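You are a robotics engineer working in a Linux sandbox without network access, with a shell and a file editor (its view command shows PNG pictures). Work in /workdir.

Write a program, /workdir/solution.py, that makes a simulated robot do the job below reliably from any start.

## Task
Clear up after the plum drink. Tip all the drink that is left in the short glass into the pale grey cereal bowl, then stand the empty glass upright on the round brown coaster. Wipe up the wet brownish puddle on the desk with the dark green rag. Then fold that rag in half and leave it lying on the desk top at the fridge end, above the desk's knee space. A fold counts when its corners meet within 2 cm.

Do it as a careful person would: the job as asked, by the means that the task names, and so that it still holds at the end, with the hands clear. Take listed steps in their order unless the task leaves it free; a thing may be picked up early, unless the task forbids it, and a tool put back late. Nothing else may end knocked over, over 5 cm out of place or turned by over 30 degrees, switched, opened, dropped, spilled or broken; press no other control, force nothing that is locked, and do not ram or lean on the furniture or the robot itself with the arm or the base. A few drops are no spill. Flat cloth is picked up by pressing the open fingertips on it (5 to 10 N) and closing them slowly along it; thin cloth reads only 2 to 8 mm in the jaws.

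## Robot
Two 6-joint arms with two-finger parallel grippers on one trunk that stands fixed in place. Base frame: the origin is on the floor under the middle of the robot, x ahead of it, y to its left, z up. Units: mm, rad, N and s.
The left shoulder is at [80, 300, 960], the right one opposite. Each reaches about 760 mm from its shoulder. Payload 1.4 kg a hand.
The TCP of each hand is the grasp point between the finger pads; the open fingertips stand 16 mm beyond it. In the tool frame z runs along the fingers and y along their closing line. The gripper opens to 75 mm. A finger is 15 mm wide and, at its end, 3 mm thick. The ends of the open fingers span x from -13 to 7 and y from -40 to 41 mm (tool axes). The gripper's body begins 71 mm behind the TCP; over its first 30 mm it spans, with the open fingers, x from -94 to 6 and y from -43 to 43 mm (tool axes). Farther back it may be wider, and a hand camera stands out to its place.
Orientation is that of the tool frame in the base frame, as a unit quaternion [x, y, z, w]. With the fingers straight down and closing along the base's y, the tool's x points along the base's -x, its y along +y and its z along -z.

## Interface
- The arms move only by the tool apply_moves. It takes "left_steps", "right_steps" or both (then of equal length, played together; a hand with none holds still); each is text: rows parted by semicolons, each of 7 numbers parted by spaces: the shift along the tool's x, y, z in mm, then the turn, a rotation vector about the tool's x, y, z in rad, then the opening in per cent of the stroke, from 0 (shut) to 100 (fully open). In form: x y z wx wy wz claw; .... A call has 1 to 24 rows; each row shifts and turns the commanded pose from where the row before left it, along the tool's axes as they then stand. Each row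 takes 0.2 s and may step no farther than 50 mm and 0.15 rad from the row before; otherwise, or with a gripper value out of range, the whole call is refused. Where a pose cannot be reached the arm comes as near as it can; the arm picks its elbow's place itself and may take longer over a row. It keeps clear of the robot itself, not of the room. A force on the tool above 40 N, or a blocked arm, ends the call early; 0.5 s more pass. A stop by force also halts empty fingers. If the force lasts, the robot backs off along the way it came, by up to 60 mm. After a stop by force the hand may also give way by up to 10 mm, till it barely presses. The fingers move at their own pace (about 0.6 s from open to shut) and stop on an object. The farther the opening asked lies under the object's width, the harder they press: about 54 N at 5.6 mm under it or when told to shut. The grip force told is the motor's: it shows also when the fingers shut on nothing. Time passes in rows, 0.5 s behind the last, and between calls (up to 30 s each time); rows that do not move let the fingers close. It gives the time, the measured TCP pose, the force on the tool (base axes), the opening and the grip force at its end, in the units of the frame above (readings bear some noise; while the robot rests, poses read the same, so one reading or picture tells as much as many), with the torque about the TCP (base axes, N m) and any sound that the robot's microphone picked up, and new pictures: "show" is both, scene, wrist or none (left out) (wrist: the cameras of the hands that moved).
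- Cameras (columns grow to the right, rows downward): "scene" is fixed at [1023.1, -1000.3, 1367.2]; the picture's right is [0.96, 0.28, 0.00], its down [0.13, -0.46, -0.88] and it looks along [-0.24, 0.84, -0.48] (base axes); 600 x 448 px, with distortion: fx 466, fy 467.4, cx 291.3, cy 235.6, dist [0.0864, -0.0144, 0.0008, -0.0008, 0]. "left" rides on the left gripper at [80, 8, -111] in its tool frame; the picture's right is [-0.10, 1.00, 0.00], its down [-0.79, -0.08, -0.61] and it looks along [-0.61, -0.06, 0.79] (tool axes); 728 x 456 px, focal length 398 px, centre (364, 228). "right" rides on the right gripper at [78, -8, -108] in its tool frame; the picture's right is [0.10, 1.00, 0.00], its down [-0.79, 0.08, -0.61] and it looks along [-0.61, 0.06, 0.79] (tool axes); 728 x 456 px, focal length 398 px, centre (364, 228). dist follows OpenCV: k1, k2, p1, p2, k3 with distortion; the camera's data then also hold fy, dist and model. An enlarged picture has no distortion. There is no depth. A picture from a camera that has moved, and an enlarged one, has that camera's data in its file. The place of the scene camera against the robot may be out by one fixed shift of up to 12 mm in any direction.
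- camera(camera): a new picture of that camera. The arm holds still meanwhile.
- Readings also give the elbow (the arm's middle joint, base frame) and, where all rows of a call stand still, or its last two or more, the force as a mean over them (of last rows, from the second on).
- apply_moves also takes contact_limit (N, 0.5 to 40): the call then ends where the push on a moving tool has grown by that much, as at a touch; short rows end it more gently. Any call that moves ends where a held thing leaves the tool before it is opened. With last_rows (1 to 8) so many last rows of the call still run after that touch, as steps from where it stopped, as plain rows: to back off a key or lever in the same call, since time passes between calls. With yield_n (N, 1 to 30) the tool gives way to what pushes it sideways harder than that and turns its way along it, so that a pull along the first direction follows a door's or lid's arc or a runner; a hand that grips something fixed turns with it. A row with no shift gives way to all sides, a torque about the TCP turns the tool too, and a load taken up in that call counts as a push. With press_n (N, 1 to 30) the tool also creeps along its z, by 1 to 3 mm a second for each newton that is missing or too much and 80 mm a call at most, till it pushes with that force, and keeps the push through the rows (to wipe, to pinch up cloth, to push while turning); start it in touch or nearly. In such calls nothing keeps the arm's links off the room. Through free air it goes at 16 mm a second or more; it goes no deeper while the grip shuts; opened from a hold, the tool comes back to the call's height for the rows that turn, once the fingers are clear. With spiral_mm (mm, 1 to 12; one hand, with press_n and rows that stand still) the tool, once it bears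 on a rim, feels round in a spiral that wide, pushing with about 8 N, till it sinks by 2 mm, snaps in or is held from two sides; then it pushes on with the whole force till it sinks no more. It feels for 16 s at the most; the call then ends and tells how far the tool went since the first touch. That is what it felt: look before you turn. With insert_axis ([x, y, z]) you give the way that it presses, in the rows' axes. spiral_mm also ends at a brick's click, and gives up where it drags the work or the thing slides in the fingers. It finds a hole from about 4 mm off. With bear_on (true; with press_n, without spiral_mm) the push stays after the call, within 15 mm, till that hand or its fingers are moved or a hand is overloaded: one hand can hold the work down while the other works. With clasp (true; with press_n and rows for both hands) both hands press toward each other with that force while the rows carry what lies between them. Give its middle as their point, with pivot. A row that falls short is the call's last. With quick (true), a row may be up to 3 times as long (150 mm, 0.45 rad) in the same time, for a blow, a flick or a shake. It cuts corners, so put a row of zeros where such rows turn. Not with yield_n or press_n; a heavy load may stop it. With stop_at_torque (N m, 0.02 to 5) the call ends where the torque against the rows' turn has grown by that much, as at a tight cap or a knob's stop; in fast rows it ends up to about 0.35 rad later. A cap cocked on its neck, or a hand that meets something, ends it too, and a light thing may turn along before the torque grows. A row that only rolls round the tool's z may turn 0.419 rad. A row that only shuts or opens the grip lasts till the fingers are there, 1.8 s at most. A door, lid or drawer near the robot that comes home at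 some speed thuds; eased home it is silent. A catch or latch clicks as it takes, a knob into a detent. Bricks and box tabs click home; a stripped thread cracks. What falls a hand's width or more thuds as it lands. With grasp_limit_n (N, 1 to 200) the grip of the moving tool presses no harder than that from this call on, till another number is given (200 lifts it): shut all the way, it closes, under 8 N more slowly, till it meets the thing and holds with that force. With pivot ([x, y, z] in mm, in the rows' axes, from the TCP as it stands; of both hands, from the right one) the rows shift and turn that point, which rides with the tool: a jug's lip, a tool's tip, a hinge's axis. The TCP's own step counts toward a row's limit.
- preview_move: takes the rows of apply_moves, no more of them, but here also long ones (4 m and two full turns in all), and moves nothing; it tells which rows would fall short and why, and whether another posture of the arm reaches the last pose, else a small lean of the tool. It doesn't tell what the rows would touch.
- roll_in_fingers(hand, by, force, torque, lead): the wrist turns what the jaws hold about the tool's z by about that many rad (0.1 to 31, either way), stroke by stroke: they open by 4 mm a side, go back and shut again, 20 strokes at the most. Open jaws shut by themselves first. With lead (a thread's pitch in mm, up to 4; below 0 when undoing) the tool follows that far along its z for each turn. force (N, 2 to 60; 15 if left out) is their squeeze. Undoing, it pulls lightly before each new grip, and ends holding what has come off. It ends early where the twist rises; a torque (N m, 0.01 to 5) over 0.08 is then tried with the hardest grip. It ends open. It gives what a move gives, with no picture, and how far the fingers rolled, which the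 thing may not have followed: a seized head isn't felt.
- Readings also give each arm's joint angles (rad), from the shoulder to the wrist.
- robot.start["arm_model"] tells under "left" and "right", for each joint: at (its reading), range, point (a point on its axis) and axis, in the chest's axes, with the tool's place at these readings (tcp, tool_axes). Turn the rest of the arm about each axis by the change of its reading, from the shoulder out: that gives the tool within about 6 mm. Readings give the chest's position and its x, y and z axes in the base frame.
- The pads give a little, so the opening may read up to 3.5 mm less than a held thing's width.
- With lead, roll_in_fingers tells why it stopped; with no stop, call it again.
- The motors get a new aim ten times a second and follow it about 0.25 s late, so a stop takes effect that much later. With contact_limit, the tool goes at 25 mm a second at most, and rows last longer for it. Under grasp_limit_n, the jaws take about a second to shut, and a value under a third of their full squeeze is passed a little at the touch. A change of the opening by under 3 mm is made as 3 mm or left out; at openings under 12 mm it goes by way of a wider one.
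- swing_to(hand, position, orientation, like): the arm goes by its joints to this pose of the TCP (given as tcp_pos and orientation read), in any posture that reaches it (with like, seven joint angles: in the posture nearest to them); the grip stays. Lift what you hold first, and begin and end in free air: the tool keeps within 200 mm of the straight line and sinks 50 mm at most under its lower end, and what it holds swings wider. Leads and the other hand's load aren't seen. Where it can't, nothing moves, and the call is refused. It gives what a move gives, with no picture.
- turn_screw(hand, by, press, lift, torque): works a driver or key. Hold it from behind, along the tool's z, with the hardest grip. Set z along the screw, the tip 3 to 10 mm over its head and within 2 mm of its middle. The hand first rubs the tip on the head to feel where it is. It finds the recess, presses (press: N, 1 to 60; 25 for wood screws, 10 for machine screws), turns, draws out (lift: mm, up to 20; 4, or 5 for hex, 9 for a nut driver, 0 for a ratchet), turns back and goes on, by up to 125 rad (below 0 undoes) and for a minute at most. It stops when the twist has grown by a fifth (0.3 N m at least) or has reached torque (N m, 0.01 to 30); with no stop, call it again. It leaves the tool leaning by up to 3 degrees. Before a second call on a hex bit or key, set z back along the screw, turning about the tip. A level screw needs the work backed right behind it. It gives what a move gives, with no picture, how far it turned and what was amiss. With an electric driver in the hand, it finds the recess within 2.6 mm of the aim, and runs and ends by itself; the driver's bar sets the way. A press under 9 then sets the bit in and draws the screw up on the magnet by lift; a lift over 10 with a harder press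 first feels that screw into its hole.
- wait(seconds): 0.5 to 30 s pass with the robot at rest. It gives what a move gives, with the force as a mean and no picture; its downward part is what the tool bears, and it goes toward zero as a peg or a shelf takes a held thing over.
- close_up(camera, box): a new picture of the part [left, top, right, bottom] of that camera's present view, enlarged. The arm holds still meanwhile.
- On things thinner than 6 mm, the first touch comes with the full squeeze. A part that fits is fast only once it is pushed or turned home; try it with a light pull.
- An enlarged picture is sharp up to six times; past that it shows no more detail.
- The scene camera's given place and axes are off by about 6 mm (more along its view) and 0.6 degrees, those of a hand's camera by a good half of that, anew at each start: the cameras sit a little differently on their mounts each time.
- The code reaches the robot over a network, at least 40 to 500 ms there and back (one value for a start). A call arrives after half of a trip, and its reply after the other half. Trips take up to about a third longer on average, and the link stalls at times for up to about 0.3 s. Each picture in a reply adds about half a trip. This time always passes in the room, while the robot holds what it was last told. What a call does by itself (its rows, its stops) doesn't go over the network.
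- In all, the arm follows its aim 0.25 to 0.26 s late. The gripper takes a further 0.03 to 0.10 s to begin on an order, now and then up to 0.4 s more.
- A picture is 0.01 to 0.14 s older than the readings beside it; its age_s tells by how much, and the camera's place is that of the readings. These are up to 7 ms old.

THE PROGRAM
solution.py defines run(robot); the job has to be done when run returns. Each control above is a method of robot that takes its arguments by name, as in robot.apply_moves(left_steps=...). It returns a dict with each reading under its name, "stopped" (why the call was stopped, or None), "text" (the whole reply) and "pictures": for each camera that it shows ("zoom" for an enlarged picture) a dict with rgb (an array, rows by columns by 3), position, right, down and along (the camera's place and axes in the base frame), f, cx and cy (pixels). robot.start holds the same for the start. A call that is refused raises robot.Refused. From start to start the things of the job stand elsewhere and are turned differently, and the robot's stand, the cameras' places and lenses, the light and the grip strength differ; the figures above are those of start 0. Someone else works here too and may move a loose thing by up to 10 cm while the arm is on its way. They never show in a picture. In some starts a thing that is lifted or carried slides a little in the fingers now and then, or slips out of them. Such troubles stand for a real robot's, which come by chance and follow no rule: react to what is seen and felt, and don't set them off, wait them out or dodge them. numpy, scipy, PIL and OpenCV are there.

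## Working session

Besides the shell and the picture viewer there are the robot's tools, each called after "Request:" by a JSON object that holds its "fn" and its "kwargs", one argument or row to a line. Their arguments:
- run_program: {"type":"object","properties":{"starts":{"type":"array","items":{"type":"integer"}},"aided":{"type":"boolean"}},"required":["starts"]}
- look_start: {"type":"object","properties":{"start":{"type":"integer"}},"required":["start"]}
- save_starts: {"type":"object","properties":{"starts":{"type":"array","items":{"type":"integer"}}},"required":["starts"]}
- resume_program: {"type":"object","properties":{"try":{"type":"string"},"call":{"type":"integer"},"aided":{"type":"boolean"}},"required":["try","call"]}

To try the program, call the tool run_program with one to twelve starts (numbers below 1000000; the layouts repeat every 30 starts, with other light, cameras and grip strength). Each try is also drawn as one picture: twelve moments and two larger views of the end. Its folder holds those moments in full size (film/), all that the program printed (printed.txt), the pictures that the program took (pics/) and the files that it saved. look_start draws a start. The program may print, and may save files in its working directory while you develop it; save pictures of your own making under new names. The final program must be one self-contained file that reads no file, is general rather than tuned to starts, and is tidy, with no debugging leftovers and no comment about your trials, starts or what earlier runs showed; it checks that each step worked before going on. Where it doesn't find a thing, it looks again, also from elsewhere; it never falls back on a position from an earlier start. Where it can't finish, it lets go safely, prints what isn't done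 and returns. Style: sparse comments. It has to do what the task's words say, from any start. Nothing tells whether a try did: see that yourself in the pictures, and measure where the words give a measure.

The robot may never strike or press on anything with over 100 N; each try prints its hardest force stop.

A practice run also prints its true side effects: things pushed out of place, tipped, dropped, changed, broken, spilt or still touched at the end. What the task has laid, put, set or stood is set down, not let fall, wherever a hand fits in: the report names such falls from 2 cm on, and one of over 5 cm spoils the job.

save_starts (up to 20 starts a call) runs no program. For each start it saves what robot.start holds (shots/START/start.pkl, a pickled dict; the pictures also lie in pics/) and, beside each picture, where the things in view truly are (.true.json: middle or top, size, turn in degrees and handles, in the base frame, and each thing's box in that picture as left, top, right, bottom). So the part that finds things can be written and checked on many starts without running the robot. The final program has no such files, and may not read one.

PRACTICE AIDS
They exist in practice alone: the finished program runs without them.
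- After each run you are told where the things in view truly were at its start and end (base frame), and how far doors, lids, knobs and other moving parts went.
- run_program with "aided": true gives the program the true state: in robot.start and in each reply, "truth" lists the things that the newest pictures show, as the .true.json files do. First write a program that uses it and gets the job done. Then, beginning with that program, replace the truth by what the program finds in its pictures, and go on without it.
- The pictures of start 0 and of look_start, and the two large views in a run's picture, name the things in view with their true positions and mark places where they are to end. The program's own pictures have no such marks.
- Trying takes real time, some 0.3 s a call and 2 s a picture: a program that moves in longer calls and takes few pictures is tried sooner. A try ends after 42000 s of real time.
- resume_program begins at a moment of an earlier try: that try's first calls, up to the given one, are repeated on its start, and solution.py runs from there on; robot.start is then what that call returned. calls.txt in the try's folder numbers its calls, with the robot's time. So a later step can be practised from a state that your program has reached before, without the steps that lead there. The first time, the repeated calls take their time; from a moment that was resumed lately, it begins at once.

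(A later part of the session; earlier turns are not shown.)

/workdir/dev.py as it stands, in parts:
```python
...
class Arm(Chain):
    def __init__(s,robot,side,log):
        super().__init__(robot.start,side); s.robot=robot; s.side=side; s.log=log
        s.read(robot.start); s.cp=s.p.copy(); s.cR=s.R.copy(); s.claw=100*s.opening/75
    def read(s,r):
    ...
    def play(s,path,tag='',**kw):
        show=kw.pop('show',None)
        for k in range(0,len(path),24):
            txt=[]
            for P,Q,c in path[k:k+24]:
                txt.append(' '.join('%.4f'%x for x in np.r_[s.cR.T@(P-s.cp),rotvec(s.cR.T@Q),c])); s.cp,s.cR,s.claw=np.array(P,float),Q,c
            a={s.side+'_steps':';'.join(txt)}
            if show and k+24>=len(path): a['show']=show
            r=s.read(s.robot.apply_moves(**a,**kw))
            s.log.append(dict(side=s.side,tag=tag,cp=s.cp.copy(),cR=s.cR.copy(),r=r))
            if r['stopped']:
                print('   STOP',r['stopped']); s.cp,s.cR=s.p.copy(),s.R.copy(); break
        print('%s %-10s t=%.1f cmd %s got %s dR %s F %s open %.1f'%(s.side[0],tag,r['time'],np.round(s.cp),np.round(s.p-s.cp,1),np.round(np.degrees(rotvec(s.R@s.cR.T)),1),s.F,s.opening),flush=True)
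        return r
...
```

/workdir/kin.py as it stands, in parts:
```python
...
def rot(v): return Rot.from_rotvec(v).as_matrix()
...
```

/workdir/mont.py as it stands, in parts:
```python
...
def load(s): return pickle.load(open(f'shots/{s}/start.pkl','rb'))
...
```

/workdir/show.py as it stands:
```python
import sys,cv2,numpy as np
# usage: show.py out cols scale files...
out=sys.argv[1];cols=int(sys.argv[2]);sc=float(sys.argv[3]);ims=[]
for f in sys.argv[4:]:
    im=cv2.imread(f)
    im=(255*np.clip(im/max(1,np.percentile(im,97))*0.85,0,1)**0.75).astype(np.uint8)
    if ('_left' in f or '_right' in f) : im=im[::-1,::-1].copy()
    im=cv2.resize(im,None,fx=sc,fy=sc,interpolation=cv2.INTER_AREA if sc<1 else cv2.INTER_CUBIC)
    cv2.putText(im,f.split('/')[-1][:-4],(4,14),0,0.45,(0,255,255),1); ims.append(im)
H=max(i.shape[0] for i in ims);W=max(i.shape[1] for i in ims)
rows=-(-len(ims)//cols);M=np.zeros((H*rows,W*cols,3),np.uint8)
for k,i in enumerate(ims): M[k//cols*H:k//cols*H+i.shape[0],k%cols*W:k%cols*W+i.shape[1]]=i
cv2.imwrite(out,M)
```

Request:
{"fn": "run_program", "kwargs": {
  "starts": [0,1,4],
  "aided": true
}}

```text
start 0: the program ran to its end; ended at 63 s after 28 calls; force stops 0; side effects: none; picture: runs/005_start0/film.png
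truly, at the start (base frame, mm): short glass middle [819.0, -266.0, 816.0], turned -33.0 degrees; cereal bowl middle [760.0, -90.0, 814.0], turned -41.0 degrees; coaster middle [566.0, -218.0, 783.0], turned -69.0 degrees; green rag middle [553.0, 209.0, 787.0], its own corners [[446.0, 281.0, 783.0], [449.0, 266.0, 790.0], [626.0, 300.0, 790.0], [625.0, 303.0, 783.0]], 53% lying open; wide desk drawer middle [652.0, -76.0, 670.0], slid to 0.0 (shut 0.0, open 340.0)
truly, at the end (base frame, mm): short glass middle [819.0, -266.0, 816.0], turned -33.0 degrees; cereal bowl middle [760.0, -90.0, 814.0], turned -41.0 degrees; coaster middle [566.0, -218.0, 783.0], turned -69.0 degrees; green rag middle [553.0, 209.0, 787.0], its own corners [[446.0, 281.0, 783.0], [449.0, 266.0, 790.0], [626.0, 300.0, 790.0], [625.0, 303.0, 783.0]], 53% lying open
truly, parts that move: wide desk drawer slides from 0 (shut) to 340 (open) mm: 0 at the start, 0 to 0 on the way, 0 at the end
 open 75.0
r cal        t=9.9 cmd [ 620. -280.  900.] got [-0.1  2.4  7.8] dR [ 0.  -0.3  0.4] F [2.  0.2 2. ] open 75.0
r cal        t=12.1 cmd [ 560. -250.  980.] got [-2.1  0.6  3.8] dR [-0.5 -0.7  0.3] F [-7.6  0.9 -3.4] open 75.0
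r cal        t=15.8 cmd [ 560. -250.  980.] got [-0.9 -1.5 -5.4] dR [ 0.1  0.9 -0.4] F [-6.2 -1.1 -3.7] open 75.0
r cal        t=20.8 cmd [ 560. -250.  980.] got [ 0.   1.3 -5.4] dR [-0.1  0.9  0.6] F [ 9.5 -0.8  1.3] open 75.0
r cal        t=25.3 cmd [ 560. -250.  980.] got [-0.7 -0.8  2.7] dR [ 0.2 -0.4 -0.4] F [-9.5 -0.4 -3.5] open 75.0
r cal        t=28.2 cmd [ 560. -250.  980.] got [-0.5 -2.1  3.6] dR [ 0.1 -0.5  0. ] F [-10.2  -2.2  -3.4] open 75.0
r cal        t=30.8 cmd [ 500. -100.  980.] got [ 0.3 -2.9  3.5] dR [-0.2 -0.8 -0.3] F [-10.7  -5.6  -5.4] open 75.0
r cal        t=33.3 cmd [ 450. -300. 1000.] got [-1.6 -0.6 -3.2] dR [-0.5  0.5 -0.1] F [-2.1  1.6 -2.6] open 75.0
r cal        t=35.0 cmd [ 400. -400.  980.] got [ 2.3 -0.4  0.2] dR [-0.1 -0.   0.1] F [ 2.2 -0.3  2.2] open 75.0
l cal        t=36.7 cmd [400. 280. 980.] got [ 0.8  0.8 -3.1] dR [-0.1  0.5  0.1] F [ 5.8 -0.9  2.6] open 75.0
l cal        t=38.1 cmd [ 450.  230. 1000.] got [-2.1  3.4  0.6] dR [0.2 0.2 0.8] F [-6.5  2.3 -3.3] open 75.0
l cal        t=39.7 cmd [ 520.  200. 1000.] got [-1.1  3.1  4.6] dR [-0.1 -0.4 -0.2] F [-2.   2.2 -1.1] open 75.0
l cal        t=41.2 cmd [540. 150. 960.] got [-4.2  3.5  2.6] dR [0.1 0.4 0.3] F [-10.4   2.9  -2.5] open 75.0
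l cal        t=42.6 cmd [540. 150. 960.] got [-2.4  1.8 -9.7] dR [0.3 1.3 0.2] F [ 6.1 -0.8  0.2] open 75.0
l cal        t=43.9 cmd [540. 150. 900.] got [0.7 0.5 6.7] dR [-0.1 -0.6  0.1] F [-6.1  2.4 -0.3] open 75.0
l cal        t=45.1 cmd [560. 100. 900.] got [ 1.2 -0.4  8.5] dR [-0.5 -0.5  0.4] F [ 3.3 -1.7  2.3] open 75.0
l cal        t=47.4 cmd [520. 100. 980.] got [ 0.4 -0.2 -7.7] dR [-0.2  0.9  0.5] F [ 2.8 -1.5 -0.9] open 75.0
l cal        t=50.8 cmd [520. 100. 980.] got [-0.2 -0.7 -5.5] dR [ 0.6  0.6 -0.4] F [ 7.9 -3.8  2.7] open 75.0
l cal        t=53.3 cmd [520. 100. 980.] got [-0.8 -1.7 -4.4] dR [ 0.5  0.5 -0.3] F [ 8.5 -3.   3.3] open 75.0
l cal        t=57.9 cmd [520. 100. 980.] got [1.1 2.2 2.9] dR [-0.2 -0.5  0.5] F [-2.2 -0.3 -0.3] open 75.0
l cal        t=60.5 cmd [520. 100. 980.] got [0.3 1.4 4.1] dR [-0.3 -0.5  0. ] F [-4.5  3.6 -2.1] open 75.0
skip 500 0 980 -30 65 0
l cal        t=62.3 cmd [ 450.  230. 1000.] got [ 2.2 -2.3 -3.7] dR [ 0.  -0.2  0.4] F [-1.5 -0.5 -1.9] open 75.0

start 1: the program ran to its end; ended at 61 s after 28 calls; force stops 0; side effects: none; picture: runs/005_start1/film.png
truly, at the start (base frame, mm): short glass middle [720.0, -245.0, 816.0], turned -60.0 degrees; cereal bowl middle [753.0, -79.0, 814.0], turned 91.0 degrees; coaster middle [552.0, -328.0, 783.0], turned -77.0 degrees; green rag middle [553.0, 209.0, 787.0], its own corners [[446.0, 281.0, 783.0], [449.0, 266.0, 790.0], [626.0, 300.0, 790.0], [625.0, 303.0, 783.0]], 53% lying open; desk top fridge end top [790.0, -90.0, 780.0], turned -90.0 degrees; wide desk drawer middle [652.0, -76.0, 670.0], slid to 0.0 (shut 0.0, open 340.0)
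truly, at the end (base frame, mm): short glass middle [720.0, -245.0, 816.0], turned -60.0 degrees; cereal bowl middle [753.0, -79.0, 814.0], turned 91.0 degrees; coaster middle [552.0, -328.0, 783.0], turned -77.0 degrees; green rag middle [553.0, 209.0, 787.0], its own corners [[446.0, 281.0, 783.0], [449.0, 266.0, 790.0], [626.0, 300.0, 790.0], [625.0, 303.0, 783.0]], 53% lying open; desk top fridge end top [790.0, -90.0, 780.0], turned -90.0 degrees
truly, parts that move: wide desk drawer slides from 0 (shut) to 340 (open) mm: 0 at the start, 0 to 0 on the way, 0 at the end
F [1.2 0.9 4.4] open 74.9
r cal        t=9.4 cmd [ 620. -280.  900.] got [0.5 2.3 6.9] dR [-0.2 -0.3  0.6] F [-1.  -0.5  3.3] open 74.9
r cal        t=11.8 cmd [ 560. -250.  980.] got [-0.6  1.2  3. ] dR [-0.4 -0.7  0.3] F [-8.7  1.1 -3. ] open 74.9
r cal        t=15.2 cmd [ 560. -250.  980.] got [ 0.2 -1.1 -6.6] dR [ 0.2  1.  -0.4] F [6.3 0.8 1.6] open 74.9
r cal        t=20.2 cmd [ 560. -250.  980.] got [ 0.   1.6 -4.4] dR [-0.1  0.7  0.8] F [ 8.8 -0.7  1.9] open 74.9
r cal        t=24.7 cmd [ 560. -250.  980.] got [-0.2 -0.1  2.5] dR [ 0.3 -0.3 -0.2] F [-7.6 -0.2 -2.2] open 74.9
r cal        t=27.5 cmd [ 560. -250.  980.] got [ 0.2 -1.   4.1] dR [ 0.3 -0.5  0.3] F [-2.2 -0.3  0.5] open 74.9
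r cal        t=30.2 cmd [ 500. -100.  980.] got [-2.4 -2.8  1.6] dR [-0.3 -0.3 -0.3] F [-9.5 -4.  -3.8] open 74.9
r cal        t=32.4 cmd [ 450. -300. 1000.] got [0.8 1.9 0.2] dR [-0.4  0.4  0.1] F [5.5 1.4 2.3] open 74.9
r cal        t=34.0 cmd [ 400. -400.  980.] got [4.  0.1 0.4] dR [-0.2  0.1 -0. ] F [ 5.3 -0.6  2.1] open 74.9
l cal        t=35.6 cmd [400. 280. 980.] got [-1.8  1.8 -1.6] dR [-0.1  0.7 -0.2] F [4.8 0.1 2. ] open 74.9
l cal        t=37.1 cmd [ 450.  230. 1000.] got [-0.9  2.1  0.7] dR [ 0.3 -0.3  0.8] F [-8.2  2.3 -4.2] open 74.9
l cal        t=38.8 cmd [ 520.  200. 1000.] got [-1.2  1.8  0.3] dR [-0.   0.  -0.4] F [-13.    3.   -6.9] open 74.9
l cal        t=40.2 cmd [540. 150. 960.] got [-1.4  2.4  3.3] dR [-0.2 -0.3  0.1] F [-8.4  2.7 -3. ] open 74.9
l cal        t=41.7 cmd [540. 150. 960.] got [ 1.5 -0.6 -0.7] dR [0.  0.1 0.1] F [ 7. -2.  2.] open 74.9
l cal        t=42.9 cmd [540. 150. 900.] got [-0.5  0.9  7.3] dR [-0.3 -0.9  0.1] F [ 3.4 -1.4  2. ] open 74.9
l cal        t=44.2 cmd [560. 100. 900.] got [-1.7  3.   3.8] dR [-0.2 -0.1  0.3] F [-4.   1.7  1.2] open 74.9
l cal        t=46.4 cmd [520. 100. 980.] got [-1.5  0.  -8.4] dR [-0.1  0.9  0.3] F [-4.9  3.  -3.4] open 74.9
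l cal        t=49.9 cmd [520. 100. 980.] got [-0.1 -0.2 -6.5] dR [ 0.6  0.8 -0.3] F [-2.9  1.8 -2.2] open 74.9
l cal        t=52.4 cmd [520. 100. 980.] got [-0.5 -0.9 -5.8] dR [ 0.4  0.8 -0.1] F [ 6.9 -2.9  1.8] open 74.9
l cal        t=56.8 cmd [520. 100. 980.] got [0.  1.9 2.4] dR [-0.1 -0.5  0.6] F [-7.4  3.4 -4.9] open 74.9
l cal        t=59.4 cmd [520. 100. 980.] got [0.2 1.1 3.2] dR [-0.2 -0.3 -0.1] F [-9.3  6.2 -5.1] open 74.9
skip 500 0 980 -30 65 0
l cal        t=61.3 cmd [ 450.  230. 1000.] got [ 2.5 -0.8 -2.2] dR [-0.2 -0.   0.1] F [ 4.9 -1.9  2.8] open 74.9

start 4: the program crashed; ended at 0 s after 1 calls; force stops 0; side effects: none; picture: runs/005_start4/film.png
truly, at the start (base frame, mm): short glass middle [694.0, -235.0, 816.0], turned 45.0 degrees; cereal bowl middle [726.0, -72.0, 814.0], turned -81.0 degrees; coaster middle [521.0, -291.0, 783.0], turned 128.0 degrees; green rag middle [553.0, 259.0, 787.0], its own corners [[446.0, 331.0, 783.0], [449.0, 316.0, 790.0], [626.0, 350.0, 790.0], [625.0, 353.0, 783.0]], 53% lying open; wide desk drawer middle [652.0, -26.0, 670.0], slid to 0.0 (shut 0.0, open 340.0)
truly, at the end (base frame, mm): short glass middle [694.0, -235.0, 816.0], turned 45.0 degrees; cereal bowl middle [726.0, -72.0, 814.0], turned -81.0 degrees; coaster middle [521.0, -291.0, 783.0], turned 128.0 degrees; green rag middle [553.0, 259.0, 787.0], its own corners [[446.0, 331.0, 783.0], [449.0, 316.0, 790.0], [626.0, 350.0, 790.0], [625.0, 353.0, 783.0]], 53% lying open; wide desk drawer middle [652.0, -26.0, 670.0], slid to 0.0 (shut 0.0, open 340.0)
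truly, parts that move: wide desk drawer slides from 0 (shut) to 340 (open) mm: 0 at the start, 0 to 0 on the way, 0 at the end
Traceback (most recent call last):
  File "solution.py", line 9, in run
    R.go([x,y,z],aim(h,t,ro),show='wrist',tag='cal')
    ~~~~^^^^^^^^^^^^^^^^^^^^^^^^^^^^^^^^^^^^^^^^^^^^
  File "/workdir/dev.py", line 36, in go
    return s.play(s.rows([(np.array(p,float),s.cR if R is None else R,s.claw if claw is None else claw)],step,turn),tag,**kw)
           ~~~~~~^^^^^^^^^^^^^^^^^^^^^^^^^^^^^^^^^^^^^^^^^^^^^^^^^^^^^^^^^^^^^^^^^^^^^^^^^^^^^^^^^^^^^^^^^^^^^^^^^^^^^^^^^^^^
  File "/workdir/dev.py", line 29, in play
    r=s.read(s.robot.apply_moves(**a,**kw))
             ~~~~~~~~~~~~~~~~~~~^^^^^^^^^^
Refused: 100.1333 is not a number from 0 to 100
```

```bash
cd /workdir; ls runs; D=$(ls -d runs/*_start1|tail -1); cat $D/printed.txt; python3 show.py v/a.png 5 0.45 $(ls $D/pics/*.png | grep -v 000_)
```

```text
003_start27
004_start0
005_start0
005_start1
005_start4
r cal        t=1.5 cmd [ 400. -300.  980.] got [1.2 0.8 0.1] dR [-0.2  0.7  0.1] F [6.5 0.4 2.2] open 74.9
r cal        t=2.8 cmd [ 450. -300. 1000.] got [-2.4  1.6 -0.2] dR [-0.2 -0.  -0.3] F [-8.1  0.5 -4.9] open 74.9
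r cal        t=4.3 cmd [ 520. -250. 1000.] got [-1.6 -0.1  4. ] dR [ 0.1 -0.6  0.5] F [-10.6  -1.   -5.3] open 74.9
r cal        t=5.5 cmd [ 560. -250.  960.] got [-1.5  2.7  3. ] dR [ 0.1 -0.1  0. ] F [-12.5  -1.   -3.6] open 74.9
r cal        t=7.0 cmd [ 560. -250.  960.] got [ 1.7  1.4 -4.4] dR [-0.2  0.4  0.1] F [7.8 1.3 2.5] open 74.9
r cal        t=8.2 cmd [ 600. -270.  930.] got [0.9 2.  9.3] dR [ 0.1 -0.8  0.6] F [1.2 0.9 4.4] open 74.9
r cal        t=9.4 cmd [ 620. -280.  900.] got [0.5 2.3 6.9] dR [-0.2 -0.3  0.6] F [-1.  -0.5  3.3] open 74.9
r cal        t=11.8 cmd [ 560. -250.  980.] got [-0.6  1.2  3. ] dR [-0.4 -0.7  0.3] F [-8.7  1.1 -3. ] open 74.9
r cal        t=15.2 cmd [ 560. -250.  980.] got [ 0.2 -1.1 -6.6] dR [ 0.2  1.  -0.4] F [6.3 0.8 1.6] open 74.9
r cal        t=20.2 cmd [ 560. -250.  980.] got [ 0.   1.6 -4.4] dR [-0.1  0.7  0.8] F [ 8.8 -0.7  1.9] open 74.9
r cal        t=24.7 cmd [ 560. -250.  980.] got [-0.2 -0.1  2.5] dR [ 0.3 -0.3 -0.2] F [-7.6 -0.2 -2.2] open 74.9
r cal        t=27.5 cmd [ 560. -250.  980.] got [ 0.2 -1.   4.1] dR [ 0.3 -0.5  0.3] F [-2.2 -0.3  0.5] open 74.9
r cal        t=30.2 cmd [ 500. -100.  980.] got [-2.4 -2.8  1.6] dR [-0.3 -0.3 -0.3] F [-9.5 -4.  -3.8] open 74.9
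r cal        t=32.4 cmd [ 450. -300. 1000.] got [0.8 1.9 0.2] dR [-0.4  0.4  0.1] F [5.5 1.4 2.3] open 74.9
r cal        t=34.0 cmd [ 400. -400.  980.] got [4.  0.1 0.4] dR [-0.2  0.1 -0. ] F [ 5.3 -0.6  2.1] open 74.9
l cal        t=35.6 cmd [400. 280. 980.] got [-1.8  1.8 -1.6] dR [-0.1  0.7 -0.2] F [4.8 0.1 2. ] open 74.9
l cal        t=37.1 cmd [ 450.  230. 1000.] got [-0.9  2.1  0.7] dR [ 0.3 -0.3  0.8] F [-8.2  2.3 -4.2] open 74.9
l cal        t=38.8 cmd [ 520.  200. 1000.] got [-1.2  1.8  0.3] dR [-0.   0.  -0.4] F [-13.    3.   -6.9] open 74.9
l cal        t=40.2 cmd [540. 150. 960.] got [-1.4  2.4  3.3] dR [-0.2 -0.3  0.1] F [-8.4  2.7 -3. ] open 74.9
l cal        t=41.7 cmd [540. 150. 960.] got [ 1.5 -0.6 -0.7] dR [0.  0.1 0.1] F [ 7. -2.  2.] open 74.9
l cal        t=42.9 cmd [540. 150. 900.] got [-0.5  0.9  7.3] dR [-0.3 -0.9  0.1] F [ 3.4 -1.4  2. ] open 74.9
l cal        t=44.2 cmd [560. 100. 900.] got [-1.7  3.   3.8] dR [-0.2 -0.1  0.3] F [-4.   1.7  1.2] open 74.9
l cal        t=46.4 cmd [520. 100. 980.] got [-1.5  0.  -8.4] dR [-0.1  0.9  0.3] F [-4.9  3.  -3.4] open 74.9
l cal        t=49.9 cmd [520. 100. 980.] got [-0.1 -0.2 -6.5] dR [ 0.6  0.8 -0.3] F [-2.9  1.8 -2.2] open 74.9
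l cal        t=52.4 cmd [520. 100. 980.] got [-0.5 -0.9 -5.8] dR [ 0.4  0.8 -0.1] F [ 6.9 -2.9  1.8] open 74.9
l cal        t=56.8 cmd [520. 100. 980.] got [0.  1.9 2.4] dR [-0.1 -0.5  0.6] F [-7.4  3.4 -4.9] open 74.9
l cal        t=59.4 cmd [520. 100. 980.] got [0.2 1.1 3.2] dR [-0.2 -0.3 -0.1] F [-9.3  6.2 -5.1] open 74.9
skip 500 0 980 -30 65 0
l cal        t=61.3 cmd [ 450.  230. 1000.] got [ 2.5 -0.8 -2.2] dR [-0.2 -0.   0.1] F [ 4.9 -1.9  2.8] open 74.9
```

View /workdir/v/a.png

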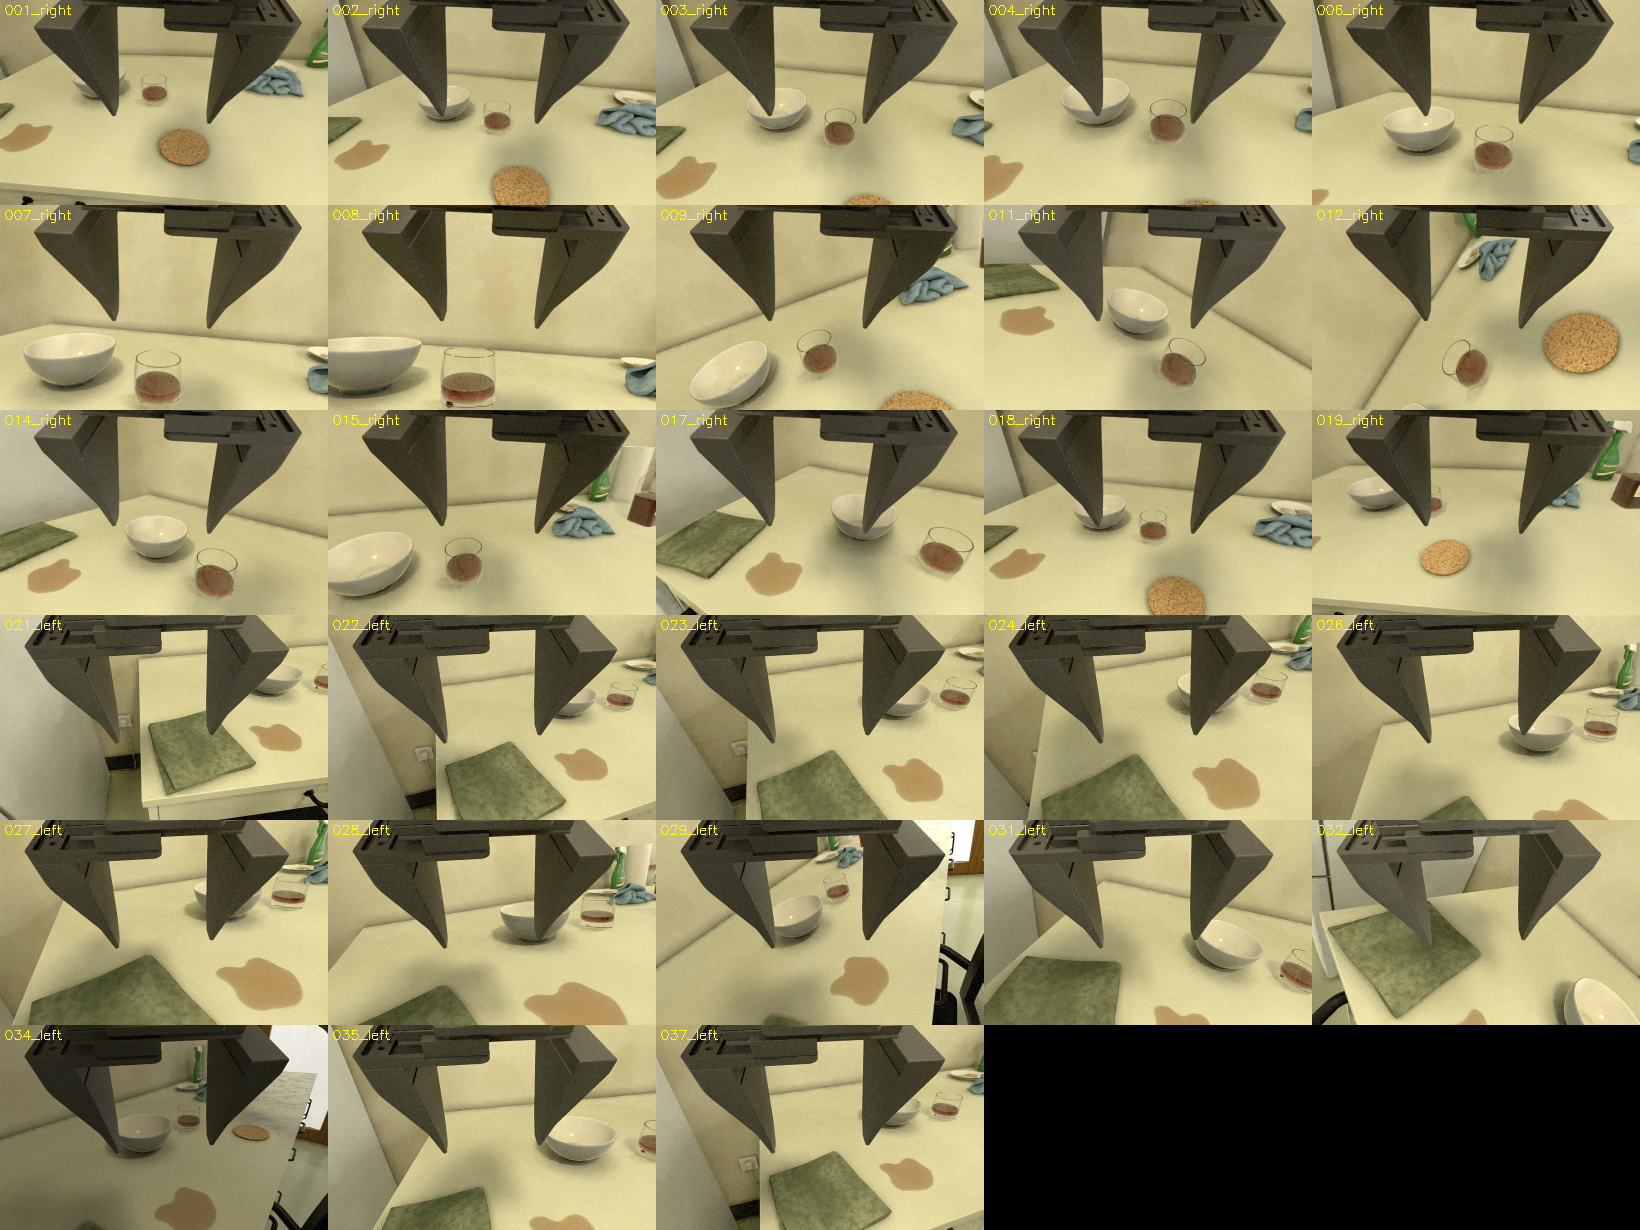

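```bash
cd /workdir; sed -i 's/s.claw=100\*s.opening\/75/s.claw=min(100,100*s.opening\/75)/' dev.py; sed -i "s/        print('%s %-10s/        note('%s %-10s/; s/,s.F,s.opening),flush=True)/,s.F,s.opening))/; s/print('   STOP',r\['stopped'\])/note('   STOP',r['stopped'])/" dev.py; cat >> dev.py <<'E'
def note(*a):
    with open('notes.txt','a') as f: print(*a,file=f)
E
cat > t2.py <<'E'
import pickle,numpy as np,cv2
log=pickle.load(open('runs/005_start1/log.pkl','rb'))
log0=pickle.load(open('runs/005_start0/log.pkl','rb'))
pics=[e['r']['pictures'][e['side']] for e in log[1:] if e['r']['pictures']]
pics0=[e['r']['pictures'][e['side']] for e in log0[1:] if e['r']['pictures']]
S=lambda s:pickle.load(open(f'shots/{s}/start.pkl','rb'))['pictures']['scene']
rows=[]
for p in [pics[0],pics0[1],pics0[16],S(7)]:
    im=cv2.GaussianBlur(p['rgb'].astype(np.float32),(0,0),1.2)+1
    L=np.log(im); a=L[...,0]-L[...,1]; b=L[...,2]-L[...,1]; l=L[...,1]
    h=im.shape[0]
    sl=(slice(0,h//3),slice(None)) if im.shape[1]>650 else (slice(300,400),slice(300,500))
    a-=np.median(a[sl]);b-=np.median(b[sl]);l-=np.median(l[sl])
    print(np.median(im[sl].reshape(-1,3),0))
    ims=[np.clip(128+x*k,0,255).astype(np.uint8) for x,k in((a,300),(b,300),(l,120))]
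    rows.append(np.hstack([cv2.resize(i,(480,300),interpolation=cv2.INTER_AREA) for i in ims]))
cv2.imwrite('v/a.png',np.vstack(rows))
E
python3 t2.py
```

```text
[98.46835  92.2471   62.304974]
[81.10326  79.72622  56.180367]
[66.17193  66.845474 48.67952 ]
[74.420654 68.61835  43.94671 ]
```

View /workdir/v/a.png

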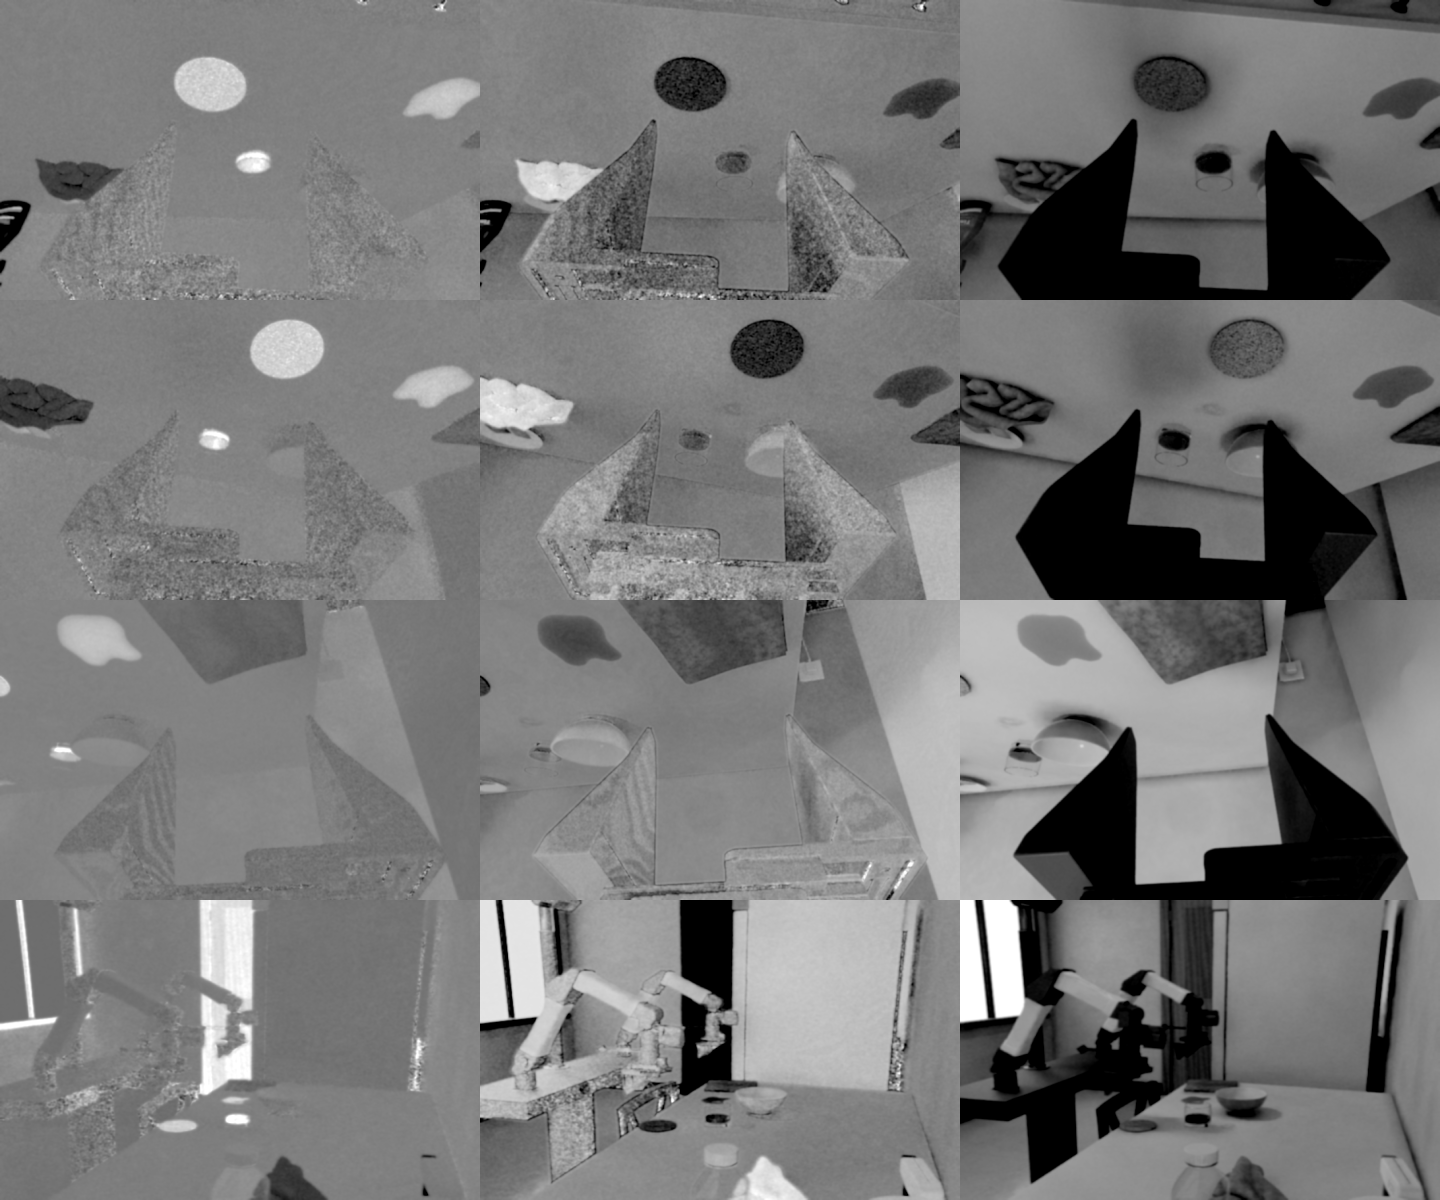

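```bash
cd /workdir; cat > vis.py <<'E'
import numpy as np, cv2
from kin import rot, rotvec
from scipy.ndimage import map_coordinates
from scipy.optimize import least_squares
class Cam:
    def __init__(s,pic):
        s.o=np.array(pic['position'],float); u,_,vt=np.linalg.svd(np.c_[pic['right'],pic['down'],pic['along']]); s.R=u@vt
        s.f=pic['f']; s.c=np.array([pic['cx'],pic['cy']])-.5; s.rgb=pic['rgb']
        if pic.get('dist') is not None:
            K=np.array([[s.f,0,s.c[0]],[0,pic['fy'],s.c[1]],[0,0,1]]);N=K.copy();N[1,1]=s.f
            s.rgb=cv2.undistort(s.rgb,K,np.array(pic['dist']),None,N)
    def moved(s,x):
        c=object.__new__(Cam); c.__dict__.update(s.__dict__); c.o=s.o+x[:3]; c.R=rot(x[3:6])@s.R; return c
    def px(s,P):
        q=(np.asarray(P,float)-s.o)@s.R; return s.f*q[...,:2]/np.maximum(q[...,2:],1)+s.c
    def ray(s,uv):
        q=(np.asarray(uv,float)-s.c)/s.f; return np.concatenate([q,np.ones_like(q[...,:1])],-1)@s.R.T
    def on(s,uv,z):
        d=s.ray(uv); return s.o+d*(z-s.o[2])/d[...,2:]
def chan(rgb,sig=1.0):
    L=np.log(cv2.GaussianBlur(rgb.astype(np.float32),(0,0),sig)+1)
    return L[...,0]-L[...,1],L[...,2]-L[...,1],L[...,1]
def circle(c,r,z,n=60):
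    t=np.arange(n)*2*np.pi/n; return np.c_[c[0]+r*np.cos(t),c[1]+r*np.sin(t),np.full(n,z)]
def samp(im,uv): return map_coordinates(im,[uv[...,1],uv[...,0]],order=1,mode='nearest')
E
cat > t3.py <<'E'
import pickle,sys
from vis import *
from kin import *
def analyse(run,draw=False):
    log=pickle.load(open(run+'/log.pkl','rb')); st=log[0]['start']; T={t['name']:t for t in st['truth']}
    G=T['short glass']['centre'];B=T['cereal bowl']['centre'];C=T['coaster']['centre'];rag=T['green rag']
    model={'short glass':np.vstack([circle(G,34.5,852),circle(G,35.5,820),circle(G,33,780)]),'cereal bowl':np.vstack([circle(B,74.5,848),circle(B,32,780)]),'coaster':np.vstack([circle(C,50,780),circle(C,50,786)])}
    out=[]
    for e in log[1:]:
        if not e['r']['pictures']: continue
        cam=Cam(e['r']['pictures'][e['side']]); bx={t['name']:t['box'] for t in e['r']['truth'] if 'box' in t}
        row=[]
        for k in model:
            if k in bx:
                uv=cam.px(model[k]); row.append((k[:7],bx[k],np.round(np.r_[uv.min(0),uv.max(0)]).astype(int).tolist()))
        print(e['side'],row)
analyse('runs/005_start1')
E
python3 t3.py | head -8
```

```text
right []
right []
right []
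right []
right []
right []
right []
right []
```

```bash
cd /workdir; cat > t3.py <<'E'
import pickle,sys
from vis import *
from kin import *
def snap(cam,P,T,img,kind,w,free):
    uv=cam.px(P); t=cam.px(P+T)-uv; t/=np.linalg.norm(t,axis=1)[:,None]+1e-9; n=np.c_[t[:,1],-t[:,0]]
    s=np.arange(-w-2,w+2.01,.5); pts=uv[:,None]+n[:,None]*s[None,:,None]
    pr=sum(samp(img,pts+t[:,None]*k) for k in(-1.5,0,1.5))/3
    if kind=='edge': sc=np.abs(pr[:,6:-2]-pr[:,2:-6])
    else: sc=(pr[:,8:]+pr[:,:-8])/2-pr[:,4:-4]
    k=sc.argmax(1); i=np.arange(len(k)); kk=np.clip(k,1,sc.shape[1]-2)
    a,b,c=sc[i,kk-1],sc[i,kk],sc[i,kk+1]; off=s[4:-4][kk]+.5*np.clip((a-c)/(2*(a-2*b+c)-1e-9),-.5,.5)
    ok=(k==kk)&(b>.04)&(samp(free,uv)>.5)&(uv[:,0]>5)&(uv[:,1]>5)&(uv[:,0]<img.shape[1]-5)&(uv[:,1]<img.shape[0]-5)
    return P[ok],(uv+n*off[:,None])[ok],n[ok]
def tang(P): T=np.roll(P,-1,0)-np.roll(P,1,0); return T/np.linalg.norm(T,axis=1)[:,None]
def fit(cam,T,pud,lines):
    G=T['short glass']['centre'];B=T['cereal bowl']['centre'];C=T['coaster']['centre']
    a,b,l=chan(cam.rgb,.8); ref=np.median(l[:150]); dark=(cv2.GaussianBlur(l,(0,0),1.5)<ref-.95).astype(np.uint8)
    n,lab=cv2.connectedComponents(dark); hand=np.isin(lab,np.unique(lab[-3,250:450]))&(dark>0); hand[:165]=0
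    free=1-cv2.dilate(hand.astype(np.uint8),np.ones((11,11))).astype(np.float32)
    a0=np.clip(a-np.median(a[:150]),-.3,.3)*free; b0=np.clip(b-np.median(b[:150]),-.2,.2)*free
    pts=[(np.vstack([circle(C,45,786,20),circle(G,26,803,20)]),a0,1),(np.vstack([circle(C,58,783,20),circle(G,46,803,20)]),a0,-1),(circle(B,68,845,30),b0,1),(circle(B,88,850,30),b0,-1)]
    if pud is not None:
        m=pud.mean(0); pts+=[((m+(pud-m)*.85)[::2],a0,1),((m+(pud-m)*1.2)[::2],a0,-1)]
    best=(-1e9,)
    for ro in np.radians(np.arange(-6,6.1,2)):
        c=cam.moved(np.r_[0,0,0,cam.R[:,2]*ro]); sh=np.stack(np.meshgrid(np.arange(-51,52,3),np.arange(-51,52,3)),-1).reshape(-1,2)
        sc=sum(w*map_coordinates(im,(c.px(P)[None]+sh[:,None]).transpose(2,0,1)[::-1],order=0).sum(1) for P,im,w in pts)
        k=sc.argmax()
        if sc[k]>best[0]: best=(sc[k],ro,sh[k])
    _,ro,(du,dv)=best; x=np.r_[0,0,0,cam.R@np.array([dv/cam.f*.85,-du/cam.f*.85,ro])]
    curves=[(circle(C,50,785),a,'edge'),(circle(G,34.0,851.5),l,'ridge'),(circle(B,74.5,847,90),b,'edge')]
    if pud is not None: curves.append((pud,a,'edge'))
    for w in (14,10,7,5,3,2,2):
        c=cam.moved(x); obs=[]
        for k,(P,im,kind) in enumerate(curves):
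            Tn=tang(P)
            if k==2:
                far=((P[:,:2]-B[:2])@(c.o[:2]-B[:2]))/np.linalg.norm(c.o[:2]-B[:2])<10; P,Tn=P[far],Tn[far]
            obs.append(snap(c,P,Tn,im,kind,w,free))
        P,U,N=[np.vstack(z) for z in zip(*obs)]
        f=lambda x:np.r_[((cam.moved(x).px(P)-U)*N).sum(1),x[:3]/15]
        r=least_squares(f,x,loss='cauchy',f_scale=max(.4,w/5),x_scale=[1,1,1,.003,.003,.003]); x=r.x
    sd=np.sqrt(np.diag(np.linalg.inv(r.jac.T@r.jac+1e-9*np.eye(6))))*.5
    return x,[len(o[0]) for o in obs],np.median(np.abs(r.fun[:-3])),sd,curves,a
def puddle(cam,a,near):
    m=((a-np.median(a[:150]))>.11).astype(np.uint8)
    cs,_=cv2.findContours(cv2.resize((a-np.median(a[:150])),None,fx=4,fy=4).__gt__(.115).astype(np.uint8),0,1)
    cs=[cam.on((c[:,0]+.5)/4-.5,780) for c in cs if len(c)>200]
    P=min(cs,key=lambda P:np.linalg.norm(P.mean(0)[:2]-near))
    from scipy.ndimage import gaussian_filter1d
    P=gaussian_filter1d(P,5,axis=0,mode='wrap'); return P[::len(P)//70]
def analyse(run):
    log=pickle.load(open(run+'/log.pkl','rb')); st=log[0]['start']; T={t['name']:t for t in st['truth']}
    E=[e for e in log[1:] if e['r']['pictures']]
    cam=Cam(E[1]['r']['pictures']['right']); x,n,m,sd,_,a=fit(cam,T,None,None)
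    rc=T['green rag']['centre']; pud=puddle(cam.moved(x),a,np.array([rc[0],rc[1]-190])); print('puddle',pud.mean(0),pud.min(0),pud.max(0))
    out=[];ims=[]
    for e in E:
        cam=Cam(e['r']['pictures'][e['side']]); x,n,m,sd,curves,a=fit(cam,T,pud,None); c=cam.moved(x); s=e['side']
        p=np.array(e['r'][s+'_tcp_pos']);R=Rot.from_quat(e['r'][s+'_orientation']).as_matrix(); q=np.delete(e['r'][s+'_joint angles'],2)
        dp=c.o+rot(x[3:])@(p-cam.o)-p
        print(s[0],np.round(q,2),'dTCP',np.round(dp,0),'dR tool',np.round(np.degrees(R.T@x[3:]),1),n,'%.2f'%m,np.round(sd[:3].max(),1))
        out.append(dict(side=s,q=q,p=p,R=R,dp=dp,dw=x[3:],sd=sd,m=m,n=n))
        im=np.clip(cam.rgb*1.8,0,255).astype(np.uint8).copy()
        for P,_,_ in curves:
            for u in c.px(P): cv2.circle(im,tuple(np.clip(np.round(u),-999,999).astype(int)),2,(255,0,255),-1)
        ims.append(cv2.resize(im,None,fx=.35,fy=.35,interpolation=cv2.INTER_AREA))
    pickle.dump((out,pud),open(run+'/poses.pkl','wb'))
    while len(ims)%6: ims.append(ims[0]*0)
    cv2.imwrite('v/a.png',np.vstack([np.hstack(ims[i:i+6]) for i in range(0,len(ims),6)])[...,::-1])
if __name__=='__main__': analyse(sys.argv[1])
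E
python3 t3.py runs/005_start0 >/tmp/o0;  python3 t3.py runs/005_start1; head -1 /tmp/o0
```

```text
puddle [546.00167023  14.99559653 780.        ] [505.02959998 -30.58372761 780.        ] [587.99811106  59.52986495 780.        ]
r [0.   0.12 1.7  0.99 1.57 0.  ] dTCP [ 1. -0.  1.] dR tool [-1.3  0.4  0.6] [60, 38, 1, 53] 0.38 1.5
r [-0.01  0.21  1.53  0.97  1.5  -0.16] dTCP [-5.  2. -1.] dR tool [-0.7 -0.8  1.1] [40, 55, 27, 60] 0.40 1.0
r [ 0.11  0.63  0.89  1.26  1.54 -0.07] dTCP [-4. -2. -0.] dR tool [-1.  -0.7  1. ] [14, 47, 31, 34] 0.25 1.1
r [ 0.1   0.84  0.7   1.25  1.54 -0.07] dTCP [-12.  -1.   1.] dR tool [-0.4 -0.3  1.2] [0, 53, 28, 29] 0.33 1.2
r [ 0.09  0.52  1.32  0.69  1.53 -0.07] dTCP [-11.  -1.   1.] dR tool [-0.5 -0.3  0.9] [0, 53, 40, 10] 0.28 1.0
r [ 0.05  0.53  1.48  0.33  1.54 -0.03] dTCP [-10.  -2.   2.] dR tool [-0.3  0.1  1.2] [0, 50, 49, 0] 0.19 1.4
r [ 0.05  0.56  1.68 -0.06  1.6   0.02] dTCP [-13.  -1.  -0.] dR tool [-0.   0.7  1.4] [0, 57, 38, 0] 0.20 1.5
r [0.04 0.57 1.13 0.91 1.51 0.48] dTCP [-5.  1.  1.] dR tool [-1.   0.5  0.8] [20, 44, 45, 0] 0.19 1.6
r [ 0.14  0.58  1.15  0.91  1.55 -0.63] dTCP [-8. -3.  1.] dR tool [-0.  -0.4  1.4] [0, 56, 49, 54] 0.33 0.9
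r [-0.02  0.37  1.6   0.5   1.44  1.23] dTCP [-4. -3.  1.] dR tool [-0.6  2.7  0.9] [60, 43, 8, 0] 0.21 1.0
r [ 0.05  0.66  0.97  1.05  1.3  -0.49] dTCP [-8. -3.  2.] dR tool [ 0.3 -0.8  1.4] [0, 55, 49, 52] 0.36 0.9
r [0.14 0.64 1.   1.02 1.8  0.43] dTCP [-10.   5.   6.] dR tool [0.3 1.1 1.9] [0, 57, 35, 0] 0.23 2.2
r [ 0.43  0.72  0.83  1.23  1.57 -0.01] dTCP [ -8.   7. -13.] dR tool [ 1.5 -1.4  1.9] [0, 52, 25, 62] 0.60 1.2
r [-0.    0.23  1.5   0.99  1.5  -0.17] dTCP [-5.  1. -2.] dR tool [-0.7 -0.8  1. ] [39, 56, 26, 60] 0.45 1.1
r [-0.29  0.18  1.63  1.    1.48 -0.28] dTCP [ 2. -3. -1.] dR tool [-2.  -0.4  0.8] [60, 18, 26, 5] 0.28 1.1
l [0.06 0.11 1.71 0.98 1.59 0.05] dTCP [ -0. -21. -33.] dR tool [ 0.4  1.7 -0.2] [0, 11, 21, 71] 0.30 2.1
l [0.18 0.23 1.5  0.97 1.58 0.01] dTCP [ -2. -13. -39.] dR tool [ 0.8  1.4 -0.4] [0, 39, 13, 69] 0.43 1.8
l [0.21 0.69 0.81 1.29 1.58 0.03] dTCP [-14. -10. -37.] dR tool [ 0.2  1.5 -0.5] [0, 39, 32, 69] 0.57 1.5
l [0.3  0.83 0.71 1.24 1.58 0.04] dTCP [-11.  -6. -29.] dR tool [-0.3  0.5  0.3] [0, 36, 4, 69] 0.51 1.1
l [0.31 0.52 1.32 0.69 1.6  0.04] dTCP [-5.  2. -0.] dR tool [-1.   1.6  0.3] [0, 40, 30, 19] 0.23 2.0
l [0.3  0.6  1.39 0.62 1.6  0.04] dTCP [ -3. -10. -26.] dR tool [-0.3  1.5  0.3] [0, 43, 5, 64] 0.50 0.8
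l [0.38 0.6  1.45 0.39 1.6  0.03] dTCP [ -3.  -6. -21.] dR tool [-1.9  2.7  0.9] [0, 30, 16, 45] 0.47 0.5
l [ 0.47  0.59  1.15  0.9   1.63 -0.5 ] dTCP [ -5.  -3. -33.] dR tool [ 0.4  1.4 -0.3] [0, 40, 34, 65] 0.44 1.2
l [0.36 0.58 1.15 0.9  1.58 0.62] dTCP [-10.  -2. -17.] dR tool [-2.5  1.8  0.3] [0, 25, 32, 21] 0.17 2.7
l [0.32 0.47 1.38 0.79 1.56 1.37] dTCP [-10.  -3.  -9.] dR tool [-4.7  0.1 -0.8] [0, 0, 26, 12] 0.11 8.0
l [ 0.37  0.62  1.04  0.99  1.38 -0.35] dTCP [-3. 10. -7.] dR tool [ 1.3  3.9 -0. ] [46, 50, 43, 34] 0.28 1.0
l [0.45 0.65 0.98 1.04 1.83 0.48] dTCP [-10.   1. -13.] dR tool [-2.3  2.4  1.1] [0, 18, 28, 19] 0.11 3.5
l [0.18 0.25 1.49 0.97 1.57 0.01] dTCP [ -1. -15. -41.] dR tool [ 0.7  1.4 -0.4] [0, 38, 11, 68] 0.42 1.6
puddle [551.13312221  18.35166047 780.        ] [509.51460593 -28.20342616 780.        ] [593.05440048  63.82498392 780.        ]
```

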